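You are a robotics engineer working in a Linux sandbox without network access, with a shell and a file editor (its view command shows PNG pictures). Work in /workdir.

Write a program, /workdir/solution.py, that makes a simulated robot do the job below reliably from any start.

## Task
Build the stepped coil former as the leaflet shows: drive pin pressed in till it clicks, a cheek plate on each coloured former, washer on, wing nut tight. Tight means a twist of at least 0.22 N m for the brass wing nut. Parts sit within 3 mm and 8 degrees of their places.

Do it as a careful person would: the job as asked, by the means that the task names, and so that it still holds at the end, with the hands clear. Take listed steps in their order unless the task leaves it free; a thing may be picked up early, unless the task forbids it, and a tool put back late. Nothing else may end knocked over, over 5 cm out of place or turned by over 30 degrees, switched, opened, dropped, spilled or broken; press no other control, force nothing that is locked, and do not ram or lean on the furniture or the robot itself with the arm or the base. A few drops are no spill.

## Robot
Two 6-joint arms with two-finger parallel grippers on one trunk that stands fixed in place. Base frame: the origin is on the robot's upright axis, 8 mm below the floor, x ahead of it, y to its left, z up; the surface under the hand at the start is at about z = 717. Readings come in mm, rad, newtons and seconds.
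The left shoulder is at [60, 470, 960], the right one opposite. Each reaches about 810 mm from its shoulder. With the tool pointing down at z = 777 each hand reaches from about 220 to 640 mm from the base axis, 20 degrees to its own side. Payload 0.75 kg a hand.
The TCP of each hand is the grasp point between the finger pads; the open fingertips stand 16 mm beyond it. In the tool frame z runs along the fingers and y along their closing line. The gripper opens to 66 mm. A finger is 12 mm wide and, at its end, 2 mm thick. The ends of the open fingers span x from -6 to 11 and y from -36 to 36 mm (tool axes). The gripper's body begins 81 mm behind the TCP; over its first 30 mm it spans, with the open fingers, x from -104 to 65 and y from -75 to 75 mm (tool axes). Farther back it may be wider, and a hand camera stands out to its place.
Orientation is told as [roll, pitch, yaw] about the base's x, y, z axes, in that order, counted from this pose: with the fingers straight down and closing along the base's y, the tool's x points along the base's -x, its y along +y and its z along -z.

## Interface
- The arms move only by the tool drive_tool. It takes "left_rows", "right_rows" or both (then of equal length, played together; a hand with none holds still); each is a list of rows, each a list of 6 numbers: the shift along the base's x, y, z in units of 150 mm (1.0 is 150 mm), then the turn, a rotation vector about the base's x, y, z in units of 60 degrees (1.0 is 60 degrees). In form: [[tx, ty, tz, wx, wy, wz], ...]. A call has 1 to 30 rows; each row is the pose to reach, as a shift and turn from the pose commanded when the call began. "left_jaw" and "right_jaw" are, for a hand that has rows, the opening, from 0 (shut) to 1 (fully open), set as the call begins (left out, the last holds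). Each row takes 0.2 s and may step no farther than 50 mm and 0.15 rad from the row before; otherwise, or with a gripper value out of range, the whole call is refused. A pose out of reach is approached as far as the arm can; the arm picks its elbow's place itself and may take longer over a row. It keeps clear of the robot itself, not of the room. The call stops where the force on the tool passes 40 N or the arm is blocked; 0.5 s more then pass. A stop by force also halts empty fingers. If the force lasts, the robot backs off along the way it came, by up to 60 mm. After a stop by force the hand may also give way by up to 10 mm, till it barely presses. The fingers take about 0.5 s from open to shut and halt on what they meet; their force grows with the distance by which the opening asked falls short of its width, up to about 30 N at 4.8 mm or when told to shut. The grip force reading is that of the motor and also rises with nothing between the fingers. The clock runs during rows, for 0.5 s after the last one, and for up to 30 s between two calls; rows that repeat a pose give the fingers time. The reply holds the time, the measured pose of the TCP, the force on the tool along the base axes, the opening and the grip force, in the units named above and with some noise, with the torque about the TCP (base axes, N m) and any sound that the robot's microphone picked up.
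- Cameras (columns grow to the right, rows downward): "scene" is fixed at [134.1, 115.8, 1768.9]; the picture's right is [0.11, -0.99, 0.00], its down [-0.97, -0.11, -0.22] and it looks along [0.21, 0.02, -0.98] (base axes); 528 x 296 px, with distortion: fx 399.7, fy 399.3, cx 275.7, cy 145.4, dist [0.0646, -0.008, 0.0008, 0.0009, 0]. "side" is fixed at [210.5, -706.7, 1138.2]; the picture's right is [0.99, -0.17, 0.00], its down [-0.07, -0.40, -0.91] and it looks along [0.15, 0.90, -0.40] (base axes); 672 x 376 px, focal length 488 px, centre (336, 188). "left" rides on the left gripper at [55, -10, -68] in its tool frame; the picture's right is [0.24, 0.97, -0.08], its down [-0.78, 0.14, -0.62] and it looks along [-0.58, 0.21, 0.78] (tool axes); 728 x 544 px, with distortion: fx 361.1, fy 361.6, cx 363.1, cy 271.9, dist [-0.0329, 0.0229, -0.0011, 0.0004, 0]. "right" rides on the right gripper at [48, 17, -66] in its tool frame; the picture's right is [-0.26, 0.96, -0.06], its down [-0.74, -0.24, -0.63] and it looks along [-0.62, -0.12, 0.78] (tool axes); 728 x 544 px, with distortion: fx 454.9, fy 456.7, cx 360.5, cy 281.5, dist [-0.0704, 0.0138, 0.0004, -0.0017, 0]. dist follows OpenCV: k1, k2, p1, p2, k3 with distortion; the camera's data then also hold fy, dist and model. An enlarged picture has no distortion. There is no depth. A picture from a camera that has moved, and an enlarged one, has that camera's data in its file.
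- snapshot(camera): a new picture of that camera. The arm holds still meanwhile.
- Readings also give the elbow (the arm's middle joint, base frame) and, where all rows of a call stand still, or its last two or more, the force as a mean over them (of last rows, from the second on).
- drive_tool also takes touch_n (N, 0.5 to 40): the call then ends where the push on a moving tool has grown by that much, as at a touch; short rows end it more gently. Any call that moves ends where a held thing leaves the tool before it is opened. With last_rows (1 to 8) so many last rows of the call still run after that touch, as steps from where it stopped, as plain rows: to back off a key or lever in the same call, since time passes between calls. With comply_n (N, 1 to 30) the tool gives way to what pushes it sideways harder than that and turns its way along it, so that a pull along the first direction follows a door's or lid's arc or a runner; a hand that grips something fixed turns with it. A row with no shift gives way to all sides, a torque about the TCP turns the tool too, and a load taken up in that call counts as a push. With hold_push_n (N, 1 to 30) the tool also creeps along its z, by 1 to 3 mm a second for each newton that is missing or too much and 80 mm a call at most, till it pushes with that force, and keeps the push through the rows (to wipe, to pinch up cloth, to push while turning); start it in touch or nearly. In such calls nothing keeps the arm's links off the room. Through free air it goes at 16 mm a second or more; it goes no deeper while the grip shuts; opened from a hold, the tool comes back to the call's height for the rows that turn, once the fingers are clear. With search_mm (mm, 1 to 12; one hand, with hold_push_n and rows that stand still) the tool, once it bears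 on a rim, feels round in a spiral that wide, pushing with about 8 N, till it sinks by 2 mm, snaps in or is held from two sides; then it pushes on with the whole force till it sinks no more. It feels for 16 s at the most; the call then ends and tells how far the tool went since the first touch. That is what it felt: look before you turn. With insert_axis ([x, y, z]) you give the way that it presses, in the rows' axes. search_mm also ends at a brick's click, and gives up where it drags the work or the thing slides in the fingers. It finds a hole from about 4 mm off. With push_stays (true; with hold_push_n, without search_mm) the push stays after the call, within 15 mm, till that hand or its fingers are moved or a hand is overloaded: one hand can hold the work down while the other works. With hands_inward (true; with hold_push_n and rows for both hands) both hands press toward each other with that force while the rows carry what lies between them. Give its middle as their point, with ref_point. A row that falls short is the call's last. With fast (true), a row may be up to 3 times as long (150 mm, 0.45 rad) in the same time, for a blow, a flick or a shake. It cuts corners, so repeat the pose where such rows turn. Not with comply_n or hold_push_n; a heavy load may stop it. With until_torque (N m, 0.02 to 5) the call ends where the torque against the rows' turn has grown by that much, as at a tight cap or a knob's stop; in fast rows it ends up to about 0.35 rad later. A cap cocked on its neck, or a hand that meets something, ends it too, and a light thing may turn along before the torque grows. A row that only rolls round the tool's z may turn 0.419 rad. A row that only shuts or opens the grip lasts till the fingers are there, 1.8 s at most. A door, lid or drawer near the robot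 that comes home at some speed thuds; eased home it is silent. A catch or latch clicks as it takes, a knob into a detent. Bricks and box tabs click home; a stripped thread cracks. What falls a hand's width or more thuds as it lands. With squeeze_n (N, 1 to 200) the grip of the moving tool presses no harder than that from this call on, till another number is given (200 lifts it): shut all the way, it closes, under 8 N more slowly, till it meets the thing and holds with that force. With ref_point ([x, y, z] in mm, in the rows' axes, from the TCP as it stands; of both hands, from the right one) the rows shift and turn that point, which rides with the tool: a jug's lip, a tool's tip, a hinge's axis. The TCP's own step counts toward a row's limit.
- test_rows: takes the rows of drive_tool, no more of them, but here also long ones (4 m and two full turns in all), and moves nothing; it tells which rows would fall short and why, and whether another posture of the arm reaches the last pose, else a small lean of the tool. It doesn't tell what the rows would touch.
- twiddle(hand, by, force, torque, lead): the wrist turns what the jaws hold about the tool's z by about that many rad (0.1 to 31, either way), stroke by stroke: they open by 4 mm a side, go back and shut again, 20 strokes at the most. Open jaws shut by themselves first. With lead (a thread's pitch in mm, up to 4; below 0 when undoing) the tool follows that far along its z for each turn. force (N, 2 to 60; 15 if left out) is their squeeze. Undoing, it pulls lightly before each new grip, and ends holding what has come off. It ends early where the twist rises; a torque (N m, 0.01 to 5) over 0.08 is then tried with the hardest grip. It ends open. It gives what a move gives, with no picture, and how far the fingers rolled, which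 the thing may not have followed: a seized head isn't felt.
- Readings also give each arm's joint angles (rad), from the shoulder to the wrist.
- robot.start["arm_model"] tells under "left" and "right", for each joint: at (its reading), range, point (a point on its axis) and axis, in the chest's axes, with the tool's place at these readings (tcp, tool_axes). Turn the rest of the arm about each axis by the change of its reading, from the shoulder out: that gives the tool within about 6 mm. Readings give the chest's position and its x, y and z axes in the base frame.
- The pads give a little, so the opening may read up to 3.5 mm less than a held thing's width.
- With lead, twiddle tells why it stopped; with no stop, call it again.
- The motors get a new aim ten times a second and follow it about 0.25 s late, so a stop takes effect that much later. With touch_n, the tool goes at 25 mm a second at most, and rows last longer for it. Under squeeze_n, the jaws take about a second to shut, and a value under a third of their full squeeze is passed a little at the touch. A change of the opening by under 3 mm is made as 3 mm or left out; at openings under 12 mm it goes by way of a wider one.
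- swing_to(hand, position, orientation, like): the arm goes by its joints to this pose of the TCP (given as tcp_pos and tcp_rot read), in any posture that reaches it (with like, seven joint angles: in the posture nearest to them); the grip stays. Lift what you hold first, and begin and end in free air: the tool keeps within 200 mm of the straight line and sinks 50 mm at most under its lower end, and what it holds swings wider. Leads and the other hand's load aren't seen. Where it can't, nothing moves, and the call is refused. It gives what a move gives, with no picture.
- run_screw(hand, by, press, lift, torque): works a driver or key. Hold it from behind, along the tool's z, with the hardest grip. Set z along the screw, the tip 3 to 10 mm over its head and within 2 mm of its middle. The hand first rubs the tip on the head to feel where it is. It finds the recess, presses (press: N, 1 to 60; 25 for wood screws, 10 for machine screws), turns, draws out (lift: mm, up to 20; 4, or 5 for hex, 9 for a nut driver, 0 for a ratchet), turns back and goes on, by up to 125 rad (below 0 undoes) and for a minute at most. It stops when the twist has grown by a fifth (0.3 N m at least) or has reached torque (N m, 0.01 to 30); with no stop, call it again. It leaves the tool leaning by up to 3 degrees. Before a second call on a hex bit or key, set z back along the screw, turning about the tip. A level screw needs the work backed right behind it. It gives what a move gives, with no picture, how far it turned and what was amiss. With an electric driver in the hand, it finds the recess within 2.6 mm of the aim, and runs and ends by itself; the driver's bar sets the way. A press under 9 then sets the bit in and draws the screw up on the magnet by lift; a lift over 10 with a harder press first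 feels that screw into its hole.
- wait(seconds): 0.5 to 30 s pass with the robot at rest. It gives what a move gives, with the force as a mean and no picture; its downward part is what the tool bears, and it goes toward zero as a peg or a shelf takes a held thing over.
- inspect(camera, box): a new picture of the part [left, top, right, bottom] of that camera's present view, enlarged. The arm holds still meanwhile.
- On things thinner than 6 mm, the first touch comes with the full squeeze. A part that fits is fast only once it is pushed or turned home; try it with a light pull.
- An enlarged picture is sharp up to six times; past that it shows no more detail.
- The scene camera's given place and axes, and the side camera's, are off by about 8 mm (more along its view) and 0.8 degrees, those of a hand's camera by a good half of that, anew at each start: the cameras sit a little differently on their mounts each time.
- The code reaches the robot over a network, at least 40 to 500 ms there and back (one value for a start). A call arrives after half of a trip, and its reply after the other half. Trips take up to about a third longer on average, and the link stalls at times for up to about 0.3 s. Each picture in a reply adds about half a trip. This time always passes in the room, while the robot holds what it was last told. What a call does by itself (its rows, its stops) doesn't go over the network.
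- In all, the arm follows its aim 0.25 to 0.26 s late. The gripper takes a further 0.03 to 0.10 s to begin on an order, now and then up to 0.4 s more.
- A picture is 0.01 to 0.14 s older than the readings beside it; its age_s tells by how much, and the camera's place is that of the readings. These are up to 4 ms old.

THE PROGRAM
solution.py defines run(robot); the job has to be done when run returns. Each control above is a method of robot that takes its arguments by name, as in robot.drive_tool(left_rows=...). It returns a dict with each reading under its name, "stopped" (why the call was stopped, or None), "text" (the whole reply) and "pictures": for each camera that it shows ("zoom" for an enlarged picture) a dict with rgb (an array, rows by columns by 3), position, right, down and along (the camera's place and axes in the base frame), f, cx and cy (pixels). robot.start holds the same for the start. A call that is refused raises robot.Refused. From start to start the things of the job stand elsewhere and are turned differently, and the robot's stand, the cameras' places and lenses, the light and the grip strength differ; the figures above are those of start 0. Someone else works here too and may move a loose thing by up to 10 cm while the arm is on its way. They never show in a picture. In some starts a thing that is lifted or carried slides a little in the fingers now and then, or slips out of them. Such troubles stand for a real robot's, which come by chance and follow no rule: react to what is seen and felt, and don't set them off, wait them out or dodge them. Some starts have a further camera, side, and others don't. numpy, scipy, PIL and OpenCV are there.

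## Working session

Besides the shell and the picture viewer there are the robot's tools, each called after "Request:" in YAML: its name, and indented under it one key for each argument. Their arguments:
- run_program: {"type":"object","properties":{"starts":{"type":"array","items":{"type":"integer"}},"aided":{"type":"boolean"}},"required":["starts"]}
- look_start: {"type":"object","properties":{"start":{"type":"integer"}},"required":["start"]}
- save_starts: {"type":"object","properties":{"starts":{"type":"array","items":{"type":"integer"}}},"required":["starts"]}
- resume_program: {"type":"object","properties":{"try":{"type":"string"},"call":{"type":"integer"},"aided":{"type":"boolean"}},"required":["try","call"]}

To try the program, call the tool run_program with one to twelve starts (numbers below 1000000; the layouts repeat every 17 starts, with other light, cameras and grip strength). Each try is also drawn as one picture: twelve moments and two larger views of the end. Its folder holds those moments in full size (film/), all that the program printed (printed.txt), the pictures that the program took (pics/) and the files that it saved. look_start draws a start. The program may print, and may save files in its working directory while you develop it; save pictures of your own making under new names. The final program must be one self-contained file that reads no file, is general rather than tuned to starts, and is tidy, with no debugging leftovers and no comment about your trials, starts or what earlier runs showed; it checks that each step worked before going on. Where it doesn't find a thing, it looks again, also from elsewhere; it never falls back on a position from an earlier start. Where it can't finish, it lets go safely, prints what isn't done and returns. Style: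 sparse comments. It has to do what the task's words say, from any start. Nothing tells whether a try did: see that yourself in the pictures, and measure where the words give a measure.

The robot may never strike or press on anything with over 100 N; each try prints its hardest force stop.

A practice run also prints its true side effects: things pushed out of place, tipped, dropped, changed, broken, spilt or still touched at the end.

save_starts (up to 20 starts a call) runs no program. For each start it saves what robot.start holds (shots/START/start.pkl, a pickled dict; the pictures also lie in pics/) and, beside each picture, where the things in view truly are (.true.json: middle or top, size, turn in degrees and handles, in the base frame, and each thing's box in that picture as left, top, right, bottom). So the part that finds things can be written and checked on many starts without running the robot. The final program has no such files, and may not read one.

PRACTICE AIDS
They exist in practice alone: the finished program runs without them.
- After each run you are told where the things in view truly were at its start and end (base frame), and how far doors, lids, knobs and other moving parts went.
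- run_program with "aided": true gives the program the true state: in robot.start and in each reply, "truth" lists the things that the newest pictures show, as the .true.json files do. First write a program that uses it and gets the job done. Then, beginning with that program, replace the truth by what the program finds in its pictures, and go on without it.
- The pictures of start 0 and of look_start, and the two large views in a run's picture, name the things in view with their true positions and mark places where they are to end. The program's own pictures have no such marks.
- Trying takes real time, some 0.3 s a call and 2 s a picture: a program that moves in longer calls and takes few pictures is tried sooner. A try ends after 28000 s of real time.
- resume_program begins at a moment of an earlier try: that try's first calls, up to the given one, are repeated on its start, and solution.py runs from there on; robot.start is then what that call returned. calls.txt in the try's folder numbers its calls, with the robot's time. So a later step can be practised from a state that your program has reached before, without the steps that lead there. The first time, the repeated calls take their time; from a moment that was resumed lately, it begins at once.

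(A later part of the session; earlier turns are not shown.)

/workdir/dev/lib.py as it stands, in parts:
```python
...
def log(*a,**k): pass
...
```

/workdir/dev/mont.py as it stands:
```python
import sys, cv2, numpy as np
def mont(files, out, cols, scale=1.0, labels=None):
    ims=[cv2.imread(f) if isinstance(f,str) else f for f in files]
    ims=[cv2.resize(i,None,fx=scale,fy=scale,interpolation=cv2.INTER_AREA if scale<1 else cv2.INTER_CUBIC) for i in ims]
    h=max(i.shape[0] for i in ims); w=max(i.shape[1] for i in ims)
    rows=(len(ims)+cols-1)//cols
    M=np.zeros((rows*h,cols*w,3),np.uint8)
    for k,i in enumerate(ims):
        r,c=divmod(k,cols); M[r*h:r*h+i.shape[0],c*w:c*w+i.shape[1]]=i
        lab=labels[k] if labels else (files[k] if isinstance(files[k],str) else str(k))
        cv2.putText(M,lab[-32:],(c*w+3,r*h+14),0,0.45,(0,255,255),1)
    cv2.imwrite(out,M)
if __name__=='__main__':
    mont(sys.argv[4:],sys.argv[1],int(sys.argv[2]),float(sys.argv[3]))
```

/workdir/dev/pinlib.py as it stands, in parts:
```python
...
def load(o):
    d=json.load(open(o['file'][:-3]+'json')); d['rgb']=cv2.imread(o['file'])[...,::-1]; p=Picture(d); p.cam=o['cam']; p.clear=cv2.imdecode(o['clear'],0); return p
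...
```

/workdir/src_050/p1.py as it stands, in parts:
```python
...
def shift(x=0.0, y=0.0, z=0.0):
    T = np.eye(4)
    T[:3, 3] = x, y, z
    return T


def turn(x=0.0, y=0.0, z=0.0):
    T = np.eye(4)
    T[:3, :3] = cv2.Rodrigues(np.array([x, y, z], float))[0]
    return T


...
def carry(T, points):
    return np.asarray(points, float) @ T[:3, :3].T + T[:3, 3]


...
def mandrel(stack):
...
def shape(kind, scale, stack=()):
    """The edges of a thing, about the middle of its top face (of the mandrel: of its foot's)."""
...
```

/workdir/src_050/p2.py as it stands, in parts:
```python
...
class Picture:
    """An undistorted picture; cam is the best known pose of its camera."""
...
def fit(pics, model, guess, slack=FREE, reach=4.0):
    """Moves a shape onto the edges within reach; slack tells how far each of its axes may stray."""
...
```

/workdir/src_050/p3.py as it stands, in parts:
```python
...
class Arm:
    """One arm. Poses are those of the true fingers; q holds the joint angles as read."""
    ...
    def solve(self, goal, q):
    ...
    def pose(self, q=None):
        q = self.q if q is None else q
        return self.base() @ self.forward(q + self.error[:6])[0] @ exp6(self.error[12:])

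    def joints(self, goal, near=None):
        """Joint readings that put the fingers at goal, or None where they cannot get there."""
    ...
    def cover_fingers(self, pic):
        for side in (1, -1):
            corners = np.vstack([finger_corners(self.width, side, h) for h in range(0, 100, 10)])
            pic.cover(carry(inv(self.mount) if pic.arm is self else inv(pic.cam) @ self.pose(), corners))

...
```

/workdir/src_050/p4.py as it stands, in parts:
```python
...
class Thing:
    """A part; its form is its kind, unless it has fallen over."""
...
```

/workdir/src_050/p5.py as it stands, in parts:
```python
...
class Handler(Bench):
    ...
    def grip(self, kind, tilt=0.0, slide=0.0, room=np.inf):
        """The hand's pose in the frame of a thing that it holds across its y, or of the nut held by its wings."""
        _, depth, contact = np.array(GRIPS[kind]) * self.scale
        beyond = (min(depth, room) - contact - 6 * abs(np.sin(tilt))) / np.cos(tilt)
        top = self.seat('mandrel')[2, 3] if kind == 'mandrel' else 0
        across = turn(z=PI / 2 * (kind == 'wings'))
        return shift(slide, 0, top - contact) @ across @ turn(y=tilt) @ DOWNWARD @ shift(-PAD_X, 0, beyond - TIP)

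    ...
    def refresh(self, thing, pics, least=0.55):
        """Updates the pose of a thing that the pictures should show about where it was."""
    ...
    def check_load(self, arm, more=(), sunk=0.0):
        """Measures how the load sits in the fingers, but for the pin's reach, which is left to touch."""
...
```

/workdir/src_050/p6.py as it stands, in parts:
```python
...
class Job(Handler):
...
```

View /workdir/v/m1.png

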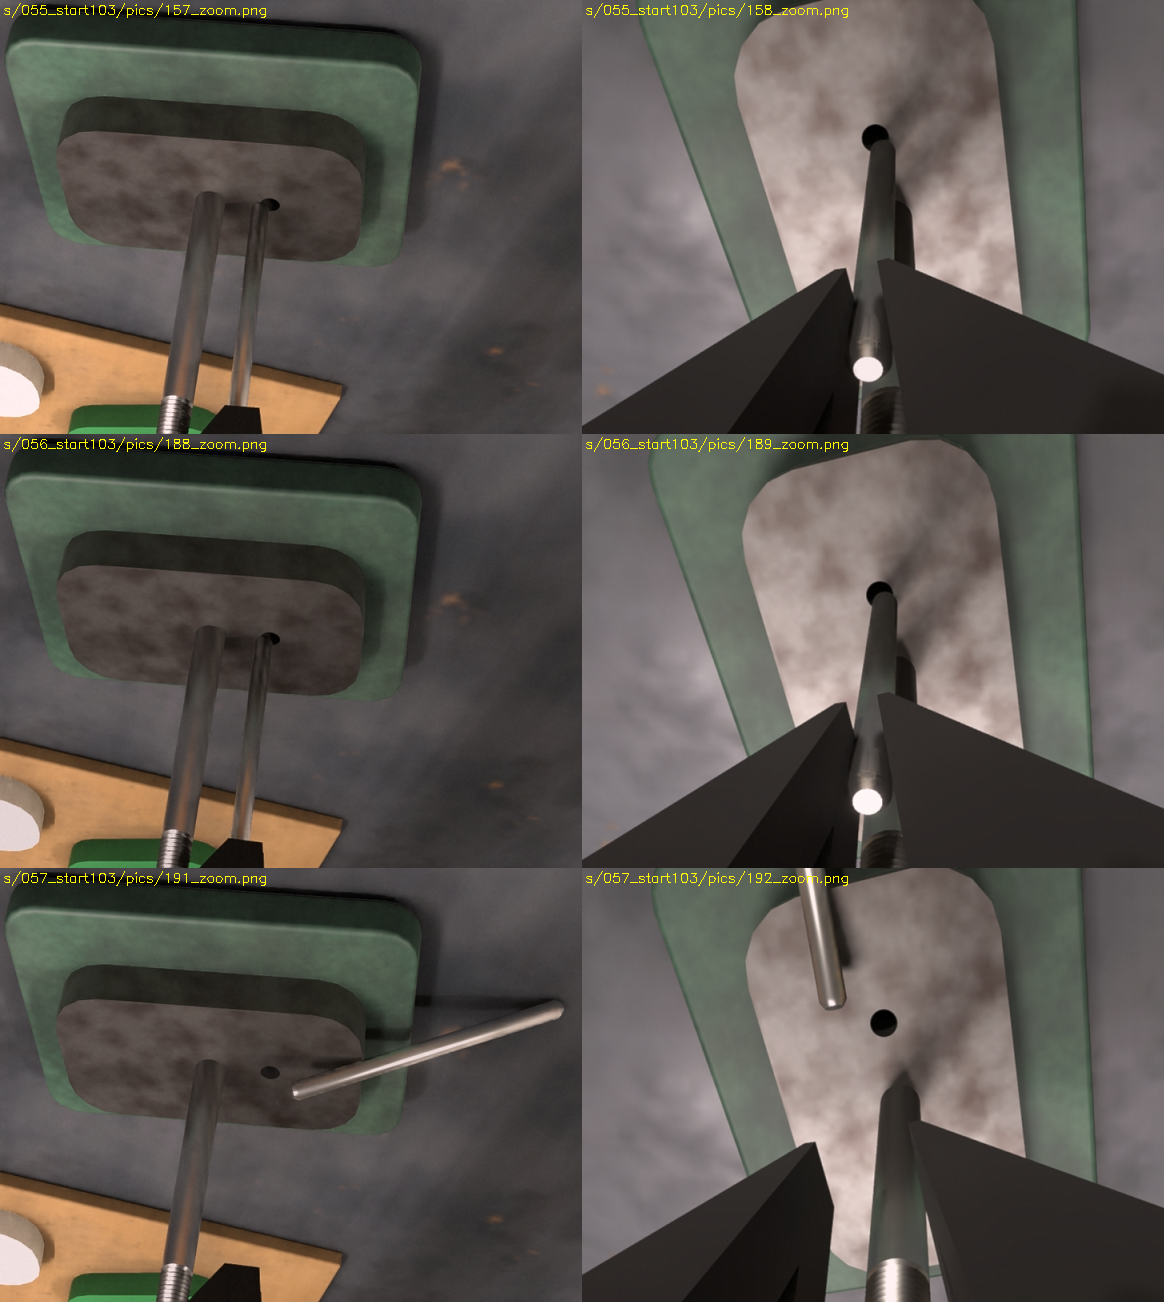

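```bash
cd /workdir/dev && cat pinlib.py; cat w38.py | head -40; grep -h -B1 "TRY pin" ../runs/04[589]_*/notes.txt ../runs/05[04]_*/notes.txt | grep -v '^--' | cut -c1-100 | tail -70
```

```text
from lib import *
D=pickle.load(open('/workdir/dev/pins.pkl','rb'))
def load(o):
    d=json.load(open(o['file'][:-3]+'json')); d['rgb']=cv2.imread(o['file'])[...,::-1]; p=Picture(d); p.cam=o['cam']; p.clear=cv2.imdecode(o['clear'],0); return p
def scale_of(run):
    return float([l for l in open(f'/workdir/runs/{run}/notes.txt') if ' cal ' in l][-1].split()[3])
def crop(p,T,s,im=None,w=36,h=150):
    a,b=p.pixels(carry(inv(p.cam)@T,[[0,0,-20*s],[0,0,-94*s]])); u=unit(b-a); n=np.array([u[1],-u[0]])
    uv=a+np.arange(h)[::-1,None,None]*u+np.arange(-w/2,w/2)[None,:,None]*n
    return p.sample(uv,p.rgb[...,::-1].astype(np.uint8).copy() if im is None else im),h-1-norm(b-a)
from w34 import *
D=pickle.load(open('pins45.pkl','rb'))
class A: pass
for run in sys.argv[1:]:
    j=jobat(run); side=[l for l in open(f'/workdir/runs/{run}/notes.txt') if ' plan pin ' in l][0].split()[4]; arm=j.arms[side=='right']; s=j.scale
    for w in [o for o in D if o['run']==run and not o['own']][:6]:
        o=[o for o in D if o['run']==run and o['own'] and o['call']==w['call']][0]; a,b=load(o),load(w); a.arm=arm
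        hand=a.cam@inv(arm.mount); j.look=lambda arm:a; arm.pose=lambda q=None:hand; arm.load=Thing('pin',o['pose'])
        arm.held=shift(PAD_X,0,TIP-4)@turn(y=.1)@shift(-PAD_X,0,4-TIP)@between_pads(inv(hand)@o['pose']); t=time.time(); print(run,o['call'],end=' ')
        j.check_load(arm,[b]); print('     tip',carry(arm.held,[0,0,-94*s])-carry(inv(hand)@o['pose'],[0,0,-94*s]),round(time.time()-t))
131    push 5 [2.12 0.22 0.52]
131 TRY pin 0 [-0.93 -0.29  2.09] [2.12 0.22 0.52] [2.1 2.5 8.5]
140    push 5 [ 0.85 -0.35 -0.64]
140 TRY pin 1 [ 0.08 -0.09  2.45] [ 0.85 -0.35 -0.64] [-0.7 -1.6  7.4]
153    push 5 [-0.28  0.44 -1.07]
153 TRY pin 2 [0.14 0.68 2.22] [-0.28  0.44 -1.07] [0.8 2.2 7.5]
168    push 9 [ 1.4   1.5  -1.61]
168 TRY pin 3 [-0.22  1.2   1.76] [ 1.4   1.5  -1.61] [-0.9 -1.6 13. ]
183    push 9 [-0.32  0.68 -2.38]
183 TRY pin 4 [-0.5   0.12  2.92] [-0.32  0.68 -2.38] [-1.1  0.3 12. ]
198    push 9 [ 1.24 -0.04 -2.52]
198 TRY pin 5 [0.51 0.37 2.28] [ 1.24 -0.04 -2.52] [-2.4 -4.9 12.3]
212    push 9 [ 1.5   0.99 -2.71]
212 TRY pin 6 [-0.85  0.14  2.97] [ 1.5   0.99 -2.71] [-1.1 -2.  12.6]
227    push 9 [ 0.87 -0.85 -3.3 ]
227 TRY pin 7 [ 0.14 -1.61  2.49] [ 0.87 -0.85 -3.3 ] [ 0.8  1.4 13.2]
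241    push 9 [ 1.59  1.   -3.15]
241 TRY pin 8 [0.41 0.37 3.12] [ 1.59  1.   -3.15] [ 0.1 -0.6 12.9]
273    push 9 [ 0.66  0.82 -3.63]
273 TRY pin 0 [-0.21 -1.03  1.55] [ 0.66  0.82 -3.63] [-2.1 -1.8 13.2]
288    push 9 [ 1.28 -0.24 -3.9 ]
288 TRY pin 1 [-1.83 -0.92  1.04] [ 1.28 -0.24 -3.9 ] [-0.8 -2.  11.8]
303    push 9 [ 0.66 -0.01 -4.07]
303 TRY pin 2 [ 0.83 -1.23  3.13] [ 0.66 -0.01 -4.07] [ 0.1  1.6 11.4]
317    push 9 [ 3.14  1.8  -4.47]
317 TRY pin 3 [0.64 0.95 3.23] [ 3.14  1.8  -4.47] [-2.3 -1.7 12.2]
335 held pin 0.969 0.63 [-0.13 -0.12 11.99  0.04 -1.28  0.  ] w 4.3
335 TRY pin 4 [-1.  -1.   3.3] [  0.4   -0.27 -13.24] [ 1.   0.9 -0.6]
105 held pin 0.912 0.651 [-0.77  0.08  8.63 -0.17 -1.82 -0.01] w 4.8
105 TRY pin 0 [-1.99  0.24 -1.19] [  0.86  -0.01 -10.05] [0.9 2.1 0.4]
118 held pin 0.662 0.664 [-0.44 -0.12  5.46 -0.28 -0.6   0.  ] w 4.5
118 TRY pin 0 [-0.52  0.16  2.91] [-1.23 -0.6  -7.77] [4.8 5.4 1.4]
82 held pin 0.879 0.84 [ 4.44  0.38  9.39 -0.07  3.72 -0.01] w 4.6
82 TRY pin 0 [ 0.24 -0.33  2.58] [ -1.27   0.05 -10.24] [0.4 0.9 0.2]
114 held pin 0.947 0.738 [ 1.47 -0.17  8.24  0.05  0.62  0.01] w 4.2
114 TRY pin 0 [ 0.14 -0.18  3.18] [-0.36 -0.22 -9.54] [-0.4 -3.3 -1.3]
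113 held pin 0.87 0.85 [ 0.6   0.48  8.12 -0.35  0.39  0.  ] w 4.3
113 TRY pin 0 [0.28 0.44 2.97] [-0.22  0.18 -9.48] [-0.6 -2.2  0. ]
110 held pin 0.879 0.664 [0.3  0.02 8.06 0.03 0.45 0.  ] w 4.2
110 TRY pin 0 [-0.24 -0.19  3.43] [ 0.43  0.15 -8.67] [ 0.7  0.4 -0.9]
134    push 5 [ 3.25 -0.35 -0.98]
134 TRY pin 0 [-1.88  0.44  2.48] [ 3.25 -0.35 -0.98] [0.9 3.8 9.3]
152 held pin 0.901 0.708 [ 0.32 -0.05  9.2  -0.13 -0.47  0.02] w 4.6
152 TRY pin 1 [ 0.78 -0.66  3.74] [  0.52  -0.19 -10.15] [-0.3 -1.3 -1.2]
175 held pin 0.78 0.654 [ 0.4   0.    5.99 -0.    0.37  0.  ] w 4.6
175 TRY pin 0 [-0.51 -0.23  2.73] [-0.36 -0.28 -7.36] [-1.6 -1.6 -0.6]
200 held pin 0.649 0.676 [-0.32 -0.    8.02 -0.   -0.22  0.  ] w 4.2
200 TRY pin 0 [-0.07 -0.09  3.36] [-0.5  -0.43 -8.26] [-2.  -1.4 -0.8]
703 held pin 0.766 0.664 [ 0.74  0.04  8.66  0.01  0.35 -0.  ] w 4.2
703 TRY pin 0 [0.06 0.57 2.85] [-0.27 -0.69 -8.83] [ 5.  -3.3 -0.6]
151 held pin 0.803 0.698 [ 0.04 -0.04  9.18 -0.02  0.09 -0.  ] w 4.4
151 TRY pin 0 [ 0.05 -0.29  4.1 ] [-0.15 -0.02 -9.77] [2.3 4.3 0.3]
331 held pin 0.524 0.698 [ 1.31 -0.04  3.44 -0.02 -1.8  -0.  ] w 4.4
331 TRY pin 0 [-0.59 -0.14  2.89] [ 3.94  0.64 -8.12] [-1.6 -0.7 -0.9]
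116 held pin 0.597 0.679 [-0.26  0.02  6.84  0.01 -0.67  0.  ] w 4.6
116 TRY pin 0 [-0.31  0.46  3.51] [ 0.49 -0.03 -7.78] [0.  0.3 2.6]
200 held pin 0.755 0.676 [ 0.14 -0.    7.82 -0.    0.06 -0.  ] w 4.4
200 TRY pin 0 [-0.19  0.2   3.86] [-0.17 -0.17 -8.74] [0.1 0.  0.4]
113 held pin 0.915 0.689 [ 1.18 -0.04  8.19 -0.01  1.54 -0.  ] w 4.3
113 TRY pin 0 [ 0.12 -0.31  3.29] [-0.75  0.6  -9.6 ] [-2.4 -2.7 -2.8]
113 held pin 0.787 0.664 [ 0.47 -0.07  9.27 -0.03  0.85  0.  ] w 4.2
113 TRY pin 0 [ 0.64 -0.2   3.96] [-0.93  0.55 -8.54] [-0.5 -0.8 -1.2]
87 held pin 0.767 0.657 [ 0.09  0.05  8.98  0.02 -0.03  0.  ] w 4.8
87 TRY pin 0 [ 0.05 -0.92  2.51] [ 0.03 -0.26 -9.57] [-0.8  1.5 -1.8]
```

```bash
cd /workdir/dev && cat lib.py | head -30; grep -n "def jobat" -A8 w34.py; cat > w40.py <<'EOF'
from lib import *
import json
def jobat(run):
    st=pickle.loads([e for e in pickle.load(open(f'/workdir/runs/{run}/log.pkl','rb')) if e['tag']=='state'][0]['st'])
    j=Job.__new__(Job); j.__dict__.update(st['job']); j.things=[Thing.__new__(Thing) for _ in st['things']]; j.arms=[Arm.__new__(Arm) for _ in st['arms']]
    for t,d in zip(j.things,st['things']): t.__dict__.update(d)
    for a,d in zip(j.arms,st['arms']): a.__dict__.update(d); a.load=None
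    return j
j=jobat('054_start103'); L,R=j.arms; s=j.scale; R.width=4.3; L.width=66
def pic(n,arm):
    f=f'/workdir/runs/053_start103/pics/{n}_zoom.'; d=json.load(open(f+'json')); d['rgb']=cv2.imread(f+'png')[...,::-1]; p=Picture(d); p.arm=arm
    q0=arm.joints(p.cam@inv(arm.given_mount)); p.q=arm.q=arm.solve(p.cam@inv(arm.given_mount),q0)[0]; p.cam=arm.pose(p.q)@arm.mount; arm.cover_fingers(p); return p
R.load=Thing('pin',np.eye(4)); R.held=inv(j.grip('pin')); nominal=R.held.copy()
p=pic(132,R); j.look=lambda a:p; j.check_load(R)
p=pic(138,R); j.mandrel.pose=shift(343,8,j.mandrel.pose[2,3])@turn(z=np.radians(13)); c=j.check_load(R); j.refresh(j.mandrel,[c],0); j.refresh(j.mandrel,[c],0)
for w,o in ((143,144),(158,159),(171,172)):
    p=pic(o,R); b=pic(w,L); R.cover_fingers(b); f=fit([b],j.shape('mandrel'),j.mandrel.pose,(5,5,5,.005,.005,.01),5); b.cam=j.mandrel.pose@inv(f.pose)@b.cam
    keep=R.held.copy(); j.check_load(R,[b]); print('tip in mandrel',carry(inv(j.mandrel.pose)@R.pose()@R.held,[0,0,-94*s]))
    for dz in (-2,0,2,4,6):
        p=pic(o,R); f=fit([p,b],j.shape('held pin'),R.pose()@R.held@shift(z=dz),(1.5,.05,2,.0005,.05,.001),2.5)
        print('   ',dz,round(f.quality,3),carry(inv(j.mandrel.pose)@f.pose,[0,0,-94*s]))
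EOF
timeout 500 python3 w40.py
```

```text
import sys,pickle,glob,time,os
for f in sorted(glob.glob('/workdir/src/p[1-9].py')): exec(compile(open(f).read(),f,'exec'))
from mont import mont
np.set_printoptions(precision=2,suppress=True,linewidth=200)
def draw(pic,items,im=None):
    im=pic.rgb[...,::-1].astype(np.uint8).copy() if im is None else im
    e=cv2.morphologyEx(pic.clear,cv2.MORPH_GRADIENT,np.ones((2,2)))>0; im[e]=(255,255,0)
    for M,T in items:
        C=inv(pic.cam)@T; L,_=visible(pic,M,C)
        if len(L):
          for u in project(pic,L,C)[1]: cv2.circle(im,tuple(int(v) for v in np.round(u*16)),20,(255,0,255),-1,cv2.LINE_AA,4)
    return im
KIND={'mandrel':'mandrel','brown':'cheek','wide':'washer','drive':'pin','brass':'nut',**{k:k for k in FORMERS}}
def truth(tr,s=0.96):
    out=[]
    for t in tr:
        k=KIND.get(t['name'].split()[0])
        if k:
            z=t['foot_top_z'][0]+SIZES[k][3]*s if k in('mandrel','nut') else t['centre'][2]+SIZES[k][3]*s/2
            out.append((k,shift(*t['centre'][:2],z)@turn(z=np.radians(t['yaw'])),t.get('tilt')))
    return out
def tscale(tr):
    v=[t['size'][0]/130 for t in tr if t['name'].startswith('mandrel')]+[t['size'][0]/100 for t in tr if t['name'].startswith('brown')][:1]+[t['size'][0]/SIZES[t['name'].split()[0]][0] for t in tr if t['name'].endswith('former')]
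    return float(np.mean(v))
def note(*a): print(*a)
def log(*a,**k): pass
def show(*a): pass
import json
def runpics(run):
    """(entry, Picture) for the shown pictures of a run, matched by content."""
held pin 0.6438356164383562 0.6952380952380952 [ 0.3  -0.01  0.   -0.01 -0.44 -0.  ] w 4.3
held pin 0.9583333333333334 0.6857142857142857 [ 0.53 -0.03  0.   -0.02  0.28 -0.  ] w 4.3
refresh mandrel 0.35294117647058826 0.796875 [ 2.98  1.68  0.25  0.06 -0.01  1.29]
refresh mandrel 0.35064935064935066 0.7979274611398963 [-0.02  0.11 -0.06  0.04 -0.01 -0.1 ]
held pin 0.7516778523489933 0.7037037037037037 [ 2.46 -0.13 -1.19 -0.04  1.44  0.  ] w 4.3
tip in mandrel [19.22  2.31 22.3 ]
    -2 0.75 [19.22  2.52 20.91]
    0 0.745 [19.27  2.51 21.25]
    2 0.685 [19.98  2.39 23.85]
    4 0.692 [19.97  2.39 23.85]
    6 0.641 [19.01  2.43 29.34]
held pin 0.8503401360544217 0.6886792452830188 [-0.47 -0.07  0.66 -0.02 -1.51 -0.  ] w 4.3
tip in mandrel [15.05  0.32 22.56]
    -2 0.844 [14.69  0.49 21.23]
    0 0.857 [15.03  0.43 23.25]
    2 0.857 [15.03  0.43 23.26]
    4 0.709 [14.8   0.46 27.4 ]
    6 0.718 [14.8   0.46 27.5 ]
held pin 0.7328767123287672 0.7037037037037037 [-0.03 -0.11 -0.99 -0.04 -1.6  -0.  ] w 4.3
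tip in mandrel [12.83  1.75 20.13]
    -2 0.733 [12.81  1.92 19.1 ]
    0 0.733 [12.82  1.92 19.14]
    2 0.694 [12.95  1.92 19.79]
    4 0.624 [12.91  1.85 24.41]
    6 0.631 [12.91  1.85 24.46]
```

```bash
cd /workdir && cmp solution.py final_052.py && echo same && wc -l src/* && cat src/p6*
```

```text
same
  245 src/p1.py
  216 src/p2.py
  315 src/p3.py
  356 src/p4.py
  276 src/p5.py
  516 src/p6.py
 1924 total


# ---------------------------------------------------------------- the job

STEPS = ('pin', *(kind for former in FORMERS for kind in (former, 'cheek')), 'washer', 'nut')
TIGHT = 0.4


class Course:
    """The upright line along which a held thing goes home; heights count from where it enters."""

    def __init__(self, job, arm):
        kind, self.arm, self.mandrel = arm.load.kind, arm, job.mandrel
        cost, spin = job.best_spin(arm, kind, inv(arm.held))
        if cost > 8:
            raise Trouble(f'the {NAMES[kind]} cannot be set in place as it is held')
        entry = (SIZES[kind][3] + (kind != 'pin') * POST_TOP) * job.scale
        home = job.seat(kind)[2, 3] - entry
        self.entry = shift(z=-home) @ job.seat(kind) @ spin
        self.foot, self.aside = -SIZES[kind][3] * job.scale * UP, np.zeros(3)
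        overhang = self.foot[2] - carry(inv(arm.held), finger_corners(arm.width, 1, 0))[:, 2].min()
        self.end = home + (kind != 'cheek') * max(overhang, 0)

    def hand(self, height, x=0.0, y=0.0, yaw=0.0):
        return self.mandrel.pose @ self.entry @ shift(*self.aside + [x, y, height]) @ turn(z=yaw) @ inv(self.arm.held)

    def where(self):
        return carry(inv(self.mandrel.pose @ self.entry) @ self.arm.pose() @ self.arm.held, self.foot) - self.foot

    def height(self):
        return self.where()[2]

    def entered(self, least):
        depth = -self.height()
        return depth > least and norm(self.where()[:2]) < min(depth, 4)

    def offer(self, attempt, gap, push):
        """Lines the load up and sets it on; later attempts aim a little to each side in turn."""
        self.aside = (attempt > 2) * np.array([np.cos(2.5 * attempt), np.sin(2.5 * attempt), 0])
        self.arm.settle(self.hand(gap), 0.6, 5, carry(self.arm.held, self.foot))
        self.before = self.where()  #DEV
        self.arm.move(self.hand(-push), 2, pressing=True)
        note('   offered', self.where(), self.arm.force)  #DEV

    def press(self, force, then=()):
        self.arm.press(self.hand(self.height()), force, then)

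    def stir(self, radius, sway=0.0):
        """Rubs the load round in small circles under a light push."""
        circles = [(radius * np.cos(0.9 * k), radius * np.sin(0.9 * k), sway * np.sin(k * PI / 10)) for k in range(20)]
        self.press(4, [self.hand(self.height(), *aside) for aside in circles + [()]])


class Job(Handler):
    @property
    def main(self):
        """The arm on the cheek plates' side, which has to reach the mandrel with ease."""
        return min(self.arms, key=lambda arm: arm.distance(self.boards[1].pose))

    def build(self):
        for thing in self.things:
            if not thing.known and thing.kind in NAMES:
                with suppress(Missing):
                    self.find(thing)
        for kind in STEPS[len(self.stack):]:
            thing = min(self.every(kind), key=lambda t: (not t.known, apart(t.pose, self.mandrel.pose)))
            self.persist(thing)
            self.things.remove(thing)
            self.stack += (kind,)
            checkpoint(self, kind)  #DEV

    def persist(self, thing, tries=10):
        for attempt in range(tries):
            try:
                if attempt:
                    self.recover(thing, regrip=attempt % 2 == 0)
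                for sought in (self.mandrel, thing):
                    if not sought.known:
                        self.find(sought)
                if attempt or not self.stack:
                    self.draw_near()
                return self.install(thing)
            except Trouble as trouble:
                note('TROUBLE', trouble)  #DEV
                if attempt == tries - 1 or isinstance(trouble, Missing):
                    raise

    def holder(self):
        return next((arm for arm in self.arms if arm.load), None)

    def rise(self, arm):
        rise = self.cruise(arm) - arm.pose()[2, 3]
        if not arm.load and rise > 8:
            arm.jaws(arm.width + 14)
        while rise > 8 and arm.joints(shift(z=rise) @ arm.pose()) is None:
            rise -= 10
        if rise > 8:
            arm.move(shift(z=rise) @ arm.pose(), 8)

    def recover(self, thing, regrip):
        """Backs away and finds out anew where things are."""
        for arm in self.arms:
            self.rise(arm)
        arm, self.mandrel.known = self.holder(), False
        thing.known = bool(arm)
        self.find(self.mandrel)
        if arm and thing.form != 'pin' and (regrip or thing.form == 'lying pin'):
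            self.put_down(arm, self.main)

    def install(self, thing):
        if not self.holder() and not self.started(thing):
            self.fetch(thing)
        if self.holder():
            self.set_in_place(self.holder())
        if thing.kind == 'pin':
            self.press_pin(self.nearest())
            self.straighten_pin(self.nearest())
        elif thing.kind == 'nut':
            self.turn_nut(self.nearest(), thing)

    def nearest(self):
        return min(self.arms, key=lambda arm: arm.distance(self.mandrel.pose))

    def started(self, thing):
        """Whether a plate lies in its place, or the pin or nut has begun to go into its own."""
        T = inv(self.mandrel.pose @ self.seat(thing.kind)) @ thing.pose
        aside, above = {'pin': (9, 11), 'nut': (2.5, 12)}.get(thing.kind, (2.8, 2))
        return norm(T[:2, 3]) < aside and -3 < T[2, 3] < above and lean(T) < 0.15

    def better_place(self):
        """The shift that brings the mandrel to where the arms can work on it, if it stands too far."""
        mandrel, second = self.mandrel, self.other(self.main)
        beyond = [np.inf if second.load else self.main.distance(pin.pose) - COMFORT for pin in self.every('pin')]
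        need = max([60] + beyond)

        def excess(T):
            return max(self.main.distance(T) - COMFORT, 0) + 0.8 * np.clip(second.distance(T) - COMFORT, 0, need)

        def room(T):
            return outside(carry(inv(T), clutter), *np.array(SIZES['mandrel'][:3]) * self.scale).min()

        if excess(mandrel.pose) < 15 or len(self.stack) > 5:
            return None
        clutter, moves = self.clutter(mandrel), [(excess(mandrel.pose) - 15, None)]
        least = min(room(mandrel.pose) - 2, 6)
        for angle in np.arange(48) * PI / 24:
            for distance in range(10, 280, 10):
                move = shift(distance * np.cos(angle), distance * np.sin(angle))
                T = move @ mandrel.pose
                if room(T) < least or T[0, 3] < 290 or not self.over_table(T, 65):
                    break
                moves.append((excess(T) + distance / 12 + max(15 - room(T), 0) / 2, move))
        return min(moves, key=lambda item: item[0])[1]

    def draw_near(self):
        """Slides the mandrel by its post to a better place."""
        def cost(plan):
            across_pin = bool(self.stack) * abs(plan.spin[1, 0])
            return plan.cost + plan.arm.strain(move @ mandrel.pose @ plan.spin @ plan.grip) + 3 * across_pin

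        mandrel = self.mandrel
        for _ in range(3):
            move = self.better_place()
            plans = [] if move is None else self.plans(mandrel, lambda _, grip: self.near_post(mandrel.pose @ grip, 20))
            plan = self.choose(mandrel, [plan._replace(cost=cost(plan)) for plan in plans])
            if plan is None:
                return
            note('DRAG', at(move))  #DEV
            riders = {pin: inv(mandrel.pose) @ pin.pose for pin in self.every('pin') if self.started(pin)}
            self.drag(plan, at(move))
            for pin, T in riders.items():
                pin.pose = mandrel.pose @ T

    def drag(self, plan, way):
        """Pulls the mandrel along, leading it by as much as the soft arm trails."""
        arm, mandrel = plan.arm, self.mandrel
        self.grasp(mandrel, plan)
        start, lag = arm.pose(), np.zeros(3)
        for part in [*np.linspace(0, 1, int(norm(way) / 15) + 2)[1:], 1, 1]:
            aim = shift(*part * way + lag) @ start
            reply = arm.move(aim, 5, pressing=True)
            note('drag', gap6(arm.pose(), start)[:3], lag, arm.force, arm.width)  #DEV
            if reply['stopped'] or arm.width < 3 or apart(arm.pose(), shift(*way) @ start) < 4:
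                break
            lag = (at(aim) - at(arm.pose())) * [1, 1, 0]
            lag = unit(lag) * min(norm(lag), 45)
        arm.press(arm.pose(), 0)
        mandrel.pose, mandrel.known = shift(*gap6(arm.pose(), start)[:2]) @ mandrel.pose, False
        self.rise(arm)
        self.find(mandrel)

    def stand_up(self, nut):
        """Takes a lying nut by its wing tips, tilts it, and drags its rim on the table till it stands."""
        def tilts(plan):
            """The hand's tilt that would set the nut upright, and as much of it as the table allows."""
            x, _, z = (inv(nut.grip_frame() @ plan.spin @ plan.grip) @ nut.pose @ ON_SIDE)[:3, 2]
            return np.arctan2(x, -z), np.clip(np.arctan2(x, -z), -0.55, 0.72)

        plans = [plan._replace(cost=plan.cost - 3 * lean(plan.grip) + 5 * min(np.ptp(tilts(plan)), 1.5))
                 for plan in self.plans(nut, lambda *_: 0)]
        plan = self.choose(nut, plans) or self.choose(nut, plans, 0)
        if plan is None:
            raise Trouble('the wing nut cannot be reached')
        note('STAND', np.array(tilts(plan)))  #DEV
        arm, tilt = plan.arm, tilts(plan)[1]
        self.take(nut, plan)
        nut.form, arm.held = 'nut', inv(self.grip('wings', tilt))
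        self.put_down(arm, arm, -36 * np.sign(tilt))
        self.find(nut)
        if nut.form != 'nut':
            raise Trouble('the wing nut lies on its side')

    def pick_up(self, pin):
        """Takes a lying pin by one end; where it lies badly, it is first laid in a better place."""
        def onward(arm, grip):
            return self.best_spin(arm, 'pin', inv(upright) @ grip)[0]

        def take(plans):
            plan = self.choose(pin, plans) or self.choose(pin, plans, 0)
            if plan is None:
                raise Trouble('the drive pin cannot be reached')
            self.take(pin, plan)
            return plan.arm

        upright = shift(-47 * self.scale) @ turn(y=-PI / 2)
        taker = min(self.arms, key=lambda arm: onward(arm, self.grip(pin.form, *BY_END)) + arm.distance(pin.pose) / 100)
        if lean(pin.pose) > 0.1 or not self.handy(taker, pin, pin.pose):
            self.put_down(take(self.plans(pin, lambda *_: 0, ways=product(TILTS, (0, 15, -15)))), taker)
            self.find(pin)
        if pin.form != 'lying pin':
            raise Trouble('the drive pin does not lie where it was put')
        arm = take(self.plans(pin, onward, ways=[BY_END]))
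        pin.form, arm.held = 'pin', between_pads(arm.held @ upright)

    def fetch(self, thing, margin=10):
        """Takes a thing; where that is easier, it is first moved to a handier place."""
        def onward(arm, grip):
            cost = self.best_spin(arm, thing.kind, grip)[0]
            return cost if cost < 6.5 else np.inf

        def detour(arm, _):
            return rest + (4 if arm is nearest else 1.5)

        if thing.form == 'lying pin':
            return self.pick_up(thing)
        if thing.form == 'lying nut':
            self.stand_up(thing)
        nearest, plan = self.nearest(), self.choose(thing, self.plans(thing, onward), margin)
        if thing.kind != 'pin' and (plan is None or plan.cost > 2.2):
            rest = min(onward(nearest, self.grip(thing.kind, tilt)) + 4 * abs(tilt) for tilt in TILTS)
            plans = self.plans(thing, detour)
            if plan is None and thing.kind == 'nut':
                plans += self.plans(thing, detour, 'wings')
            passing = self.choose(thing, [p for p in plans if plan is None or p.cost < plan.cost], margin)
            if passing:
                self.take(thing, passing)
                self.put_down(passing.arm, nearest)
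                plan = self.choose(thing, self.plans(thing, onward), margin)
        if plan:
            self.take(thing, plan)
        elif margin:
            self.fetch(thing, 0)
        else:
            raise Trouble(f'the {NAMES[thing.kind]} cannot be reached')

    def witness(self, arm):
        """The other hand's picture of the pin's hole, across this hand's view and placed by the mandrel in it."""
        def bearing(T):
            return unit(at(inv(mandrel @ self.seat('pin')) @ T) * [1, 1, 0])

        other, mandrel = self.other(arm), self.mandrel.pose
        views = [self.viewpoint(other, at(mandrel), roll, 440, tilts=[-0.5]) for roll in np.linspace(-1.6, 1.6, 17)]
        views = [T for T in views if T is not None and bearing(T)[0] > -0.9
                 and min(apart(T, arm.pose() @ shift(z=z)) for z in (0, -100)) > 230]
        if not views:
            return []
        own = bearing(arm.pose() @ arm.mount)
        view = min(views, key=lambda T: (bearing(T) @ own) ** 2 + apart(T, other.pose()) / 2000)
        if norm(at(other.pose()) - at(view)) > 30:
            other.travel(view, self.cruise(other), opening=OPEN)
        pic = other.look(carry(mandrel, [10, 0, 35]))
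        for hand in self.arms:
            hand.cover_fingers(pic)
        f = fit([pic], self.shape('mandrel'), mandrel, (5, 5, 5, 0.005, 0.005, 0.01), 5)
        note('witness', f.quality, f.shown, gap6(f.pose, mandrel) * [1, 1, 1, 57, 57, 57], bearing(view) @ bearing(arm.pose() @ arm.mount))  #DEV
        pic.cam = mandrel @ inv(f.pose) @ pic.cam
        return [pic] if f.quality > 0.55 else []

    def approach(self, arm, height):
        """Brings the load over the mandrel and looks at both."""
        pic = self.check_load(arm)
        course = Course(self, arm)
        self.go(arm, self.outlook(arm, course.hand(height), pic))
        self.refresh(self.mandrel, [self.check_load(arm)])
        return course

    def start_pin(self, arm):
        """Gets the pin's tip into its hole; it is measured beside the hole, where it shows best."""
        course = self.approach(arm, 60)
        beside = -np.copysign(10, inv(course.entry)[1, 3])
        arm.move(course.hand(30, y=beside), 15)
        for attempt in range(9):
            arm.move(course.hand(18, y=beside), 8)
            self.check_load(arm, self.witness(arm))
            arm.move(course.hand(8), 5)
            course.offer(attempt, 3, 4)
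            if not course.entered(5.5):
                course.stir(1.6)
            for force in (5, 7, 9):
                if force == 5 or course.height() < -1.5:
                    course.press(force)
                    note('   push', force, course.where())  #DEV
            if course.entered(5.5):
                course.press(0)
                self.check_load(arm, self.witness(arm), sunk=-course.height())
            note('TRY pin', attempt, course.before, course.where(), arm.force)  #DEV
            if course.entered(5):
                return course
            arm.held = arm.held @ shift(z=-max(course.height() + 0.5, 0))
            arm.move(shift(z=8 - course.height()) @ arm.pose(), 5)
        raise Trouble('the drive pin does not go into its hole')

    def start_on_post(self, arm):
        kind, course = arm.load.kind, self.approach(arm, 15)
        push, least = (4.5, 1.2) if kind == 'nut' else (8, 4)
        for attempt in range(9):
            arm.move(course.hand(8), 5 if attempt else 15)
            self.check_load(arm)
            course.offer(attempt, 2.5, push)
            if kind == 'nut':
                self.check_load(arm)
            elif not course.entered(least):
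                course.stir(1.6)
            note('TRY', kind, attempt, course.before, course.where(), arm.force)  #DEV
            if course.entered(least):
                return course
        raise Trouble(f'the {NAMES[kind]} does not go onto the post')

    def set_in_place(self, arm):
        thing = arm.load
        course = self.start_pin(arm) if thing.kind == 'pin' else self.start_on_post(arm)
        course.aside = np.zeros(3)
        if thing.kind not in ('pin', 'nut'):
            self.lower(arm, course)
        for force in {'pin': (0,), 'nut': (2, 0)}.get(thing.kind, (4, 0)):
            course.press(force)
        note('home', thing.kind, course.where(), course.end)  #DEV
        self.let_go(arm, 28 - course.height())
        if thing.kind not in ('pin', 'nut'):
            thing.pose = facing_like(self.mandrel.pose @ self.seat(thing.kind), thing.pose)
            self.refresh(thing, [self.look(arm)], 0.42)
            if not self.started(thing):
                raise Trouble(f'the {NAMES[thing.kind]} does not lie in its place')

    def lower(self, arm, course):
        """Slides a plate down the post; where it catches, stirs it or lifts it and aims anew."""
        goal, catches = course.height(), 0
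        while course.height() > course.end + 3:
            goal = max(min(goal, course.height()) - 14, course.end - 2)
            arm.move(course.hand(goal), 3, pressing=True)
            note('   down', goal, course.where(), arm.force)  #DEV
            if course.height() < max(goal + 4.5, course.end + 3):
                continue
            goal, catches = course.height(), catches + 1
            if catches > 5:
                raise Trouble(f'the {NAMES[arm.load.kind]} is stuck on the post')
            if catches % 2:
                course.stir(1.2, 0.03 + 0.02 * catches)
            else:
                arm.move(course.hand(goal + 7), 3, pressing=True)
                self.check_load(arm)
                arm.settle(course.hand(goal + 3), 0.5, 3, carry(arm.held, course.foot))
            note('STIR', catches, course.where(), arm.force)  #DEV

    def over_pin(self, arm):
        """A function that gives the upright hand's pose with its fingertips at a point by the pin."""
        def hand(point, spin):
            return self.mandrel.pose @ shift(*point) @ spin @ DOWNWARD @ shift(-2.5, 0, -TIP)

        seat = at(self.seat('pin'))
        best = min(self.spins('cheek'), key=lambda spin: self.strain(arm, hand(seat, spin), 50) + spin[0, 0] / 4)
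        return lambda point: hand(point, best)

    def pin_top(self, arm):
        """Where the top of the pin is in the mandrel's frame, as seen from two sides or more."""
        over, pics = self.mandrel.pose @ shift(PIN_X * self.scale, 0, 130), []
        views = sorted((over @ turn(z=yaw) @ shift(8) @ DOWNWARD for yaw in (0.9, 2.35, -2.35, -0.9)), key=arm.strain)
        self.make_way(arm, over)
        for pair in (views[:2], [T for T in views[2:] if arm.strain(T) < np.inf]):
            for T in pair:
                arm.travel(T, T[2, 3], opening=OPEN)
                pics.append(self.look(arm))
            self.refresh(self.mandrel, pics)
            f = self.pin_in_hole(pics)
            note('pin top', f.quality, f.shown, at(inv(self.mandrel.pose) @ f.pose) - at(self.seat('pin')))  #DEV
            if f.quality > 0.78:
                break
        for pic in pics: show('pin top', pic, [(self.shape('pin'), f.pose)])  #DEV
        if f.quality < 0.6:
            raise Trouble('the drive pin does not stand in its hole')
        return at(inv(self.mandrel.pose) @ f.pose)

    def press_pin(self, arm):
        """Presses on the pin with the shut fingertips, harder and harder until it clicks."""
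        if self.clicked():
            return
        top, seat = self.pin_top(arm), at(self.seat('pin'))
        hand = self.over_pin(arm)
        arm.move(hand(top + 25 * UP), opening=0, squeeze_n=200)
        arm.settle(hand(top + 2 * UP))
        arm.press(hand(top), 3)
        for force in (4, 6, 10, 14, 18, 22, 26, 30, 34):
            proud = (arm.pose() - hand(seat))[2, 3]
            note('press', force, gap6(arm.pose(), hand(seat))[:3], arm.force)  #DEV
            if self.clicked() or proud < -4 or arm.press(hand(seat + proud * UP), force)['stopped']:
                break
        arm.press(arm.pose(), 0)
        arm.move(hand(seat + 30 * UP), 8)
        if not self.clicked():
            raise Trouble('the drive pin has not clicked')

    def straighten_pin(self, arm):
        seat, hand = at(self.seat('pin')), self.over_pin(arm)
        for attempt in range(6):
            top = self.pin_top(arm)
            if norm(top[:2] - seat[:2]) < 0.7 + 0.1 * attempt:
                return
            arm.move(hand(top + 25 * UP), opening=18)
            arm.settle(hand(top + 4 * UP), 1, 3)
            arm.move(hand(top - 8 * UP), 3)
            arm.jaws(0, squeeze_n=200)
            arm.settle(hand(seat - 8 * UP), 0.5, 5)
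            note('straight', gap6(arm.pose(), hand(seat))[:3], arm.width)  #DEV
            arm.jaws(18)
            arm.move(shift(z=35) @ arm.pose(), 6)

    def see_nut(self, arm, nut):
        """Updates the pose of the nut on the post; returns its height over the washer."""
        pic, seat = self.look(arm), self.seat('nut')
        rest = copy(pic)
        rest.clear = pic.clear.copy()
        rest.cover(carry(inv(pic.cam) @ nut.pose, np.vstack([ring(16, z)[:, :3] for z in (5, -14)])))
        self.refresh(self.mandrel, [rest])
        guess = self.mandrel.pose @ shift(z=(inv(self.mandrel.pose) @ nut.pose)[2, 3])
        f = max((fit([pic], self.shape('nut'), guess @ turn(z=k * PI / 16), (0.3, 0.3, 1.5, 0.02, 0.02, 0.2), 2)
                 for k in range(16)), key=lambda f: f.quality)
        note('NUT', f.quality, at(inv(self.mandrel.pose @ seat) @ f.pose), lean(f.pose) * 57, heading(inv(self.mandrel.pose) @ f.pose))  #DEV
        show('nut', pic, [(self.shape('nut'), f.pose)])  #DEV
        nut.pose = f.pose
        if f.quality < 0.5 or not self.started(nut):
            raise Trouble('the wing nut does not sit on the post')
        return (inv(self.mandrel.pose @ seat) @ f.pose)[2, 3]

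    def turn_nut(self, arm, nut):
        """Pushes the wings round with the half open fingers, stroke by stroke."""
        def hand(yaw, offset=0.0, rise=0.0):
            place = shift(*at(self.mandrel.pose)[:2], nut.pose[2, 3] - 5 + rise)
            return place @ turn(z=yaw) @ DOWNWARD @ shift(-offset, 0, -TIP)

        def yaw_at(wrist):
            return heading(arm.pose() @ DOWNWARD) + arm.wrist() - wrist

        def risen():
            """The twists felt so far, less the wrist's own friction."""
            return np.array(twists) - np.percentile(twists, 35)

        def tight():
            return len(twists) > 3 and (risen()[-1] > TIGHT or min(risen()[-3:]) > 0.7 * TIGHT)

        twists = []
        self.go(arm, min((hand(k * PI / 4, rise=22) for k in range(8)), key=arm.strain), opening=OPEN, squeeze_n=200)
        for _ in range(30):
            loose = self.see_nut(arm, nut) > 1.9
            start = (yaw_at(-2.7) - heading(nut.pose)) % PI - 2.7
            arm.settle(hand(yaw_at(arm.wrist()), rise=2), 2.5, 3)
            arm.roll(start)
            arm.settle(hand(yaw_at(start), 0 if loose else PAD_X), 0.8, 4)
            arm.jaws(28 * self.scale)
            if loose:
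                arm.roll(min(start + 4.3, 2.75), until_torque=0.3)
                note('stroke', start, arm.wrist(), arm.twist, gap6(arm.pose(), hand(0))[:3], arm.width)  #DEV
            while not loose and arm.wrist() < 2.5 and not tight():
                step = 0.12 if twists and max(risen()) > 0.11 else 0.25
                if arm.move(hand(yaw_at(arm.wrist() + step), PAD_X), pressing=True)['stopped']:
                    raise Trouble('the fingers caught on the wing nut')
                twists.append(arm.twist)
                note('   twist', arm.wrist(), arm.twist, gap6(arm.pose(), hand(yaw_at(arm.wrist()), PAD_X))[:3], arm.width, arm.force)  #DEV
            arm.roll(arm.wrist() - 0.15)
            arm.jaws(OPEN)
            if tight():
                note('TIGHT', risen()[-5:])  #DEV
                if self.see_nut(arm, nut) > 1.2:
                    raise Trouble('the wing nut binds above the washer')
                return
        raise Trouble('the wing nut does not get tight')

    def withdraw(self):
        """Sets down whatever is still held and takes both hands away."""
        for arm in sorted(self.arms, key=lambda arm: arm.pose()[2, 3]):
            with suppress(Trouble):
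                self.rise(arm)
                if arm.load:
                    self.put_down(arm, arm)
            with suppress(Trouble):
                self.park(arm)


def run(robot):
    job = Job(robot)
    try:
        job.survey()
        job.build()
    except Trouble as trouble:
        print(f'Stopped: {trouble}. Not done:', ', '.join(NAMES[kind] for kind in STEPS[len(job.stack):]))
    finally:
        job.withdraw()
```

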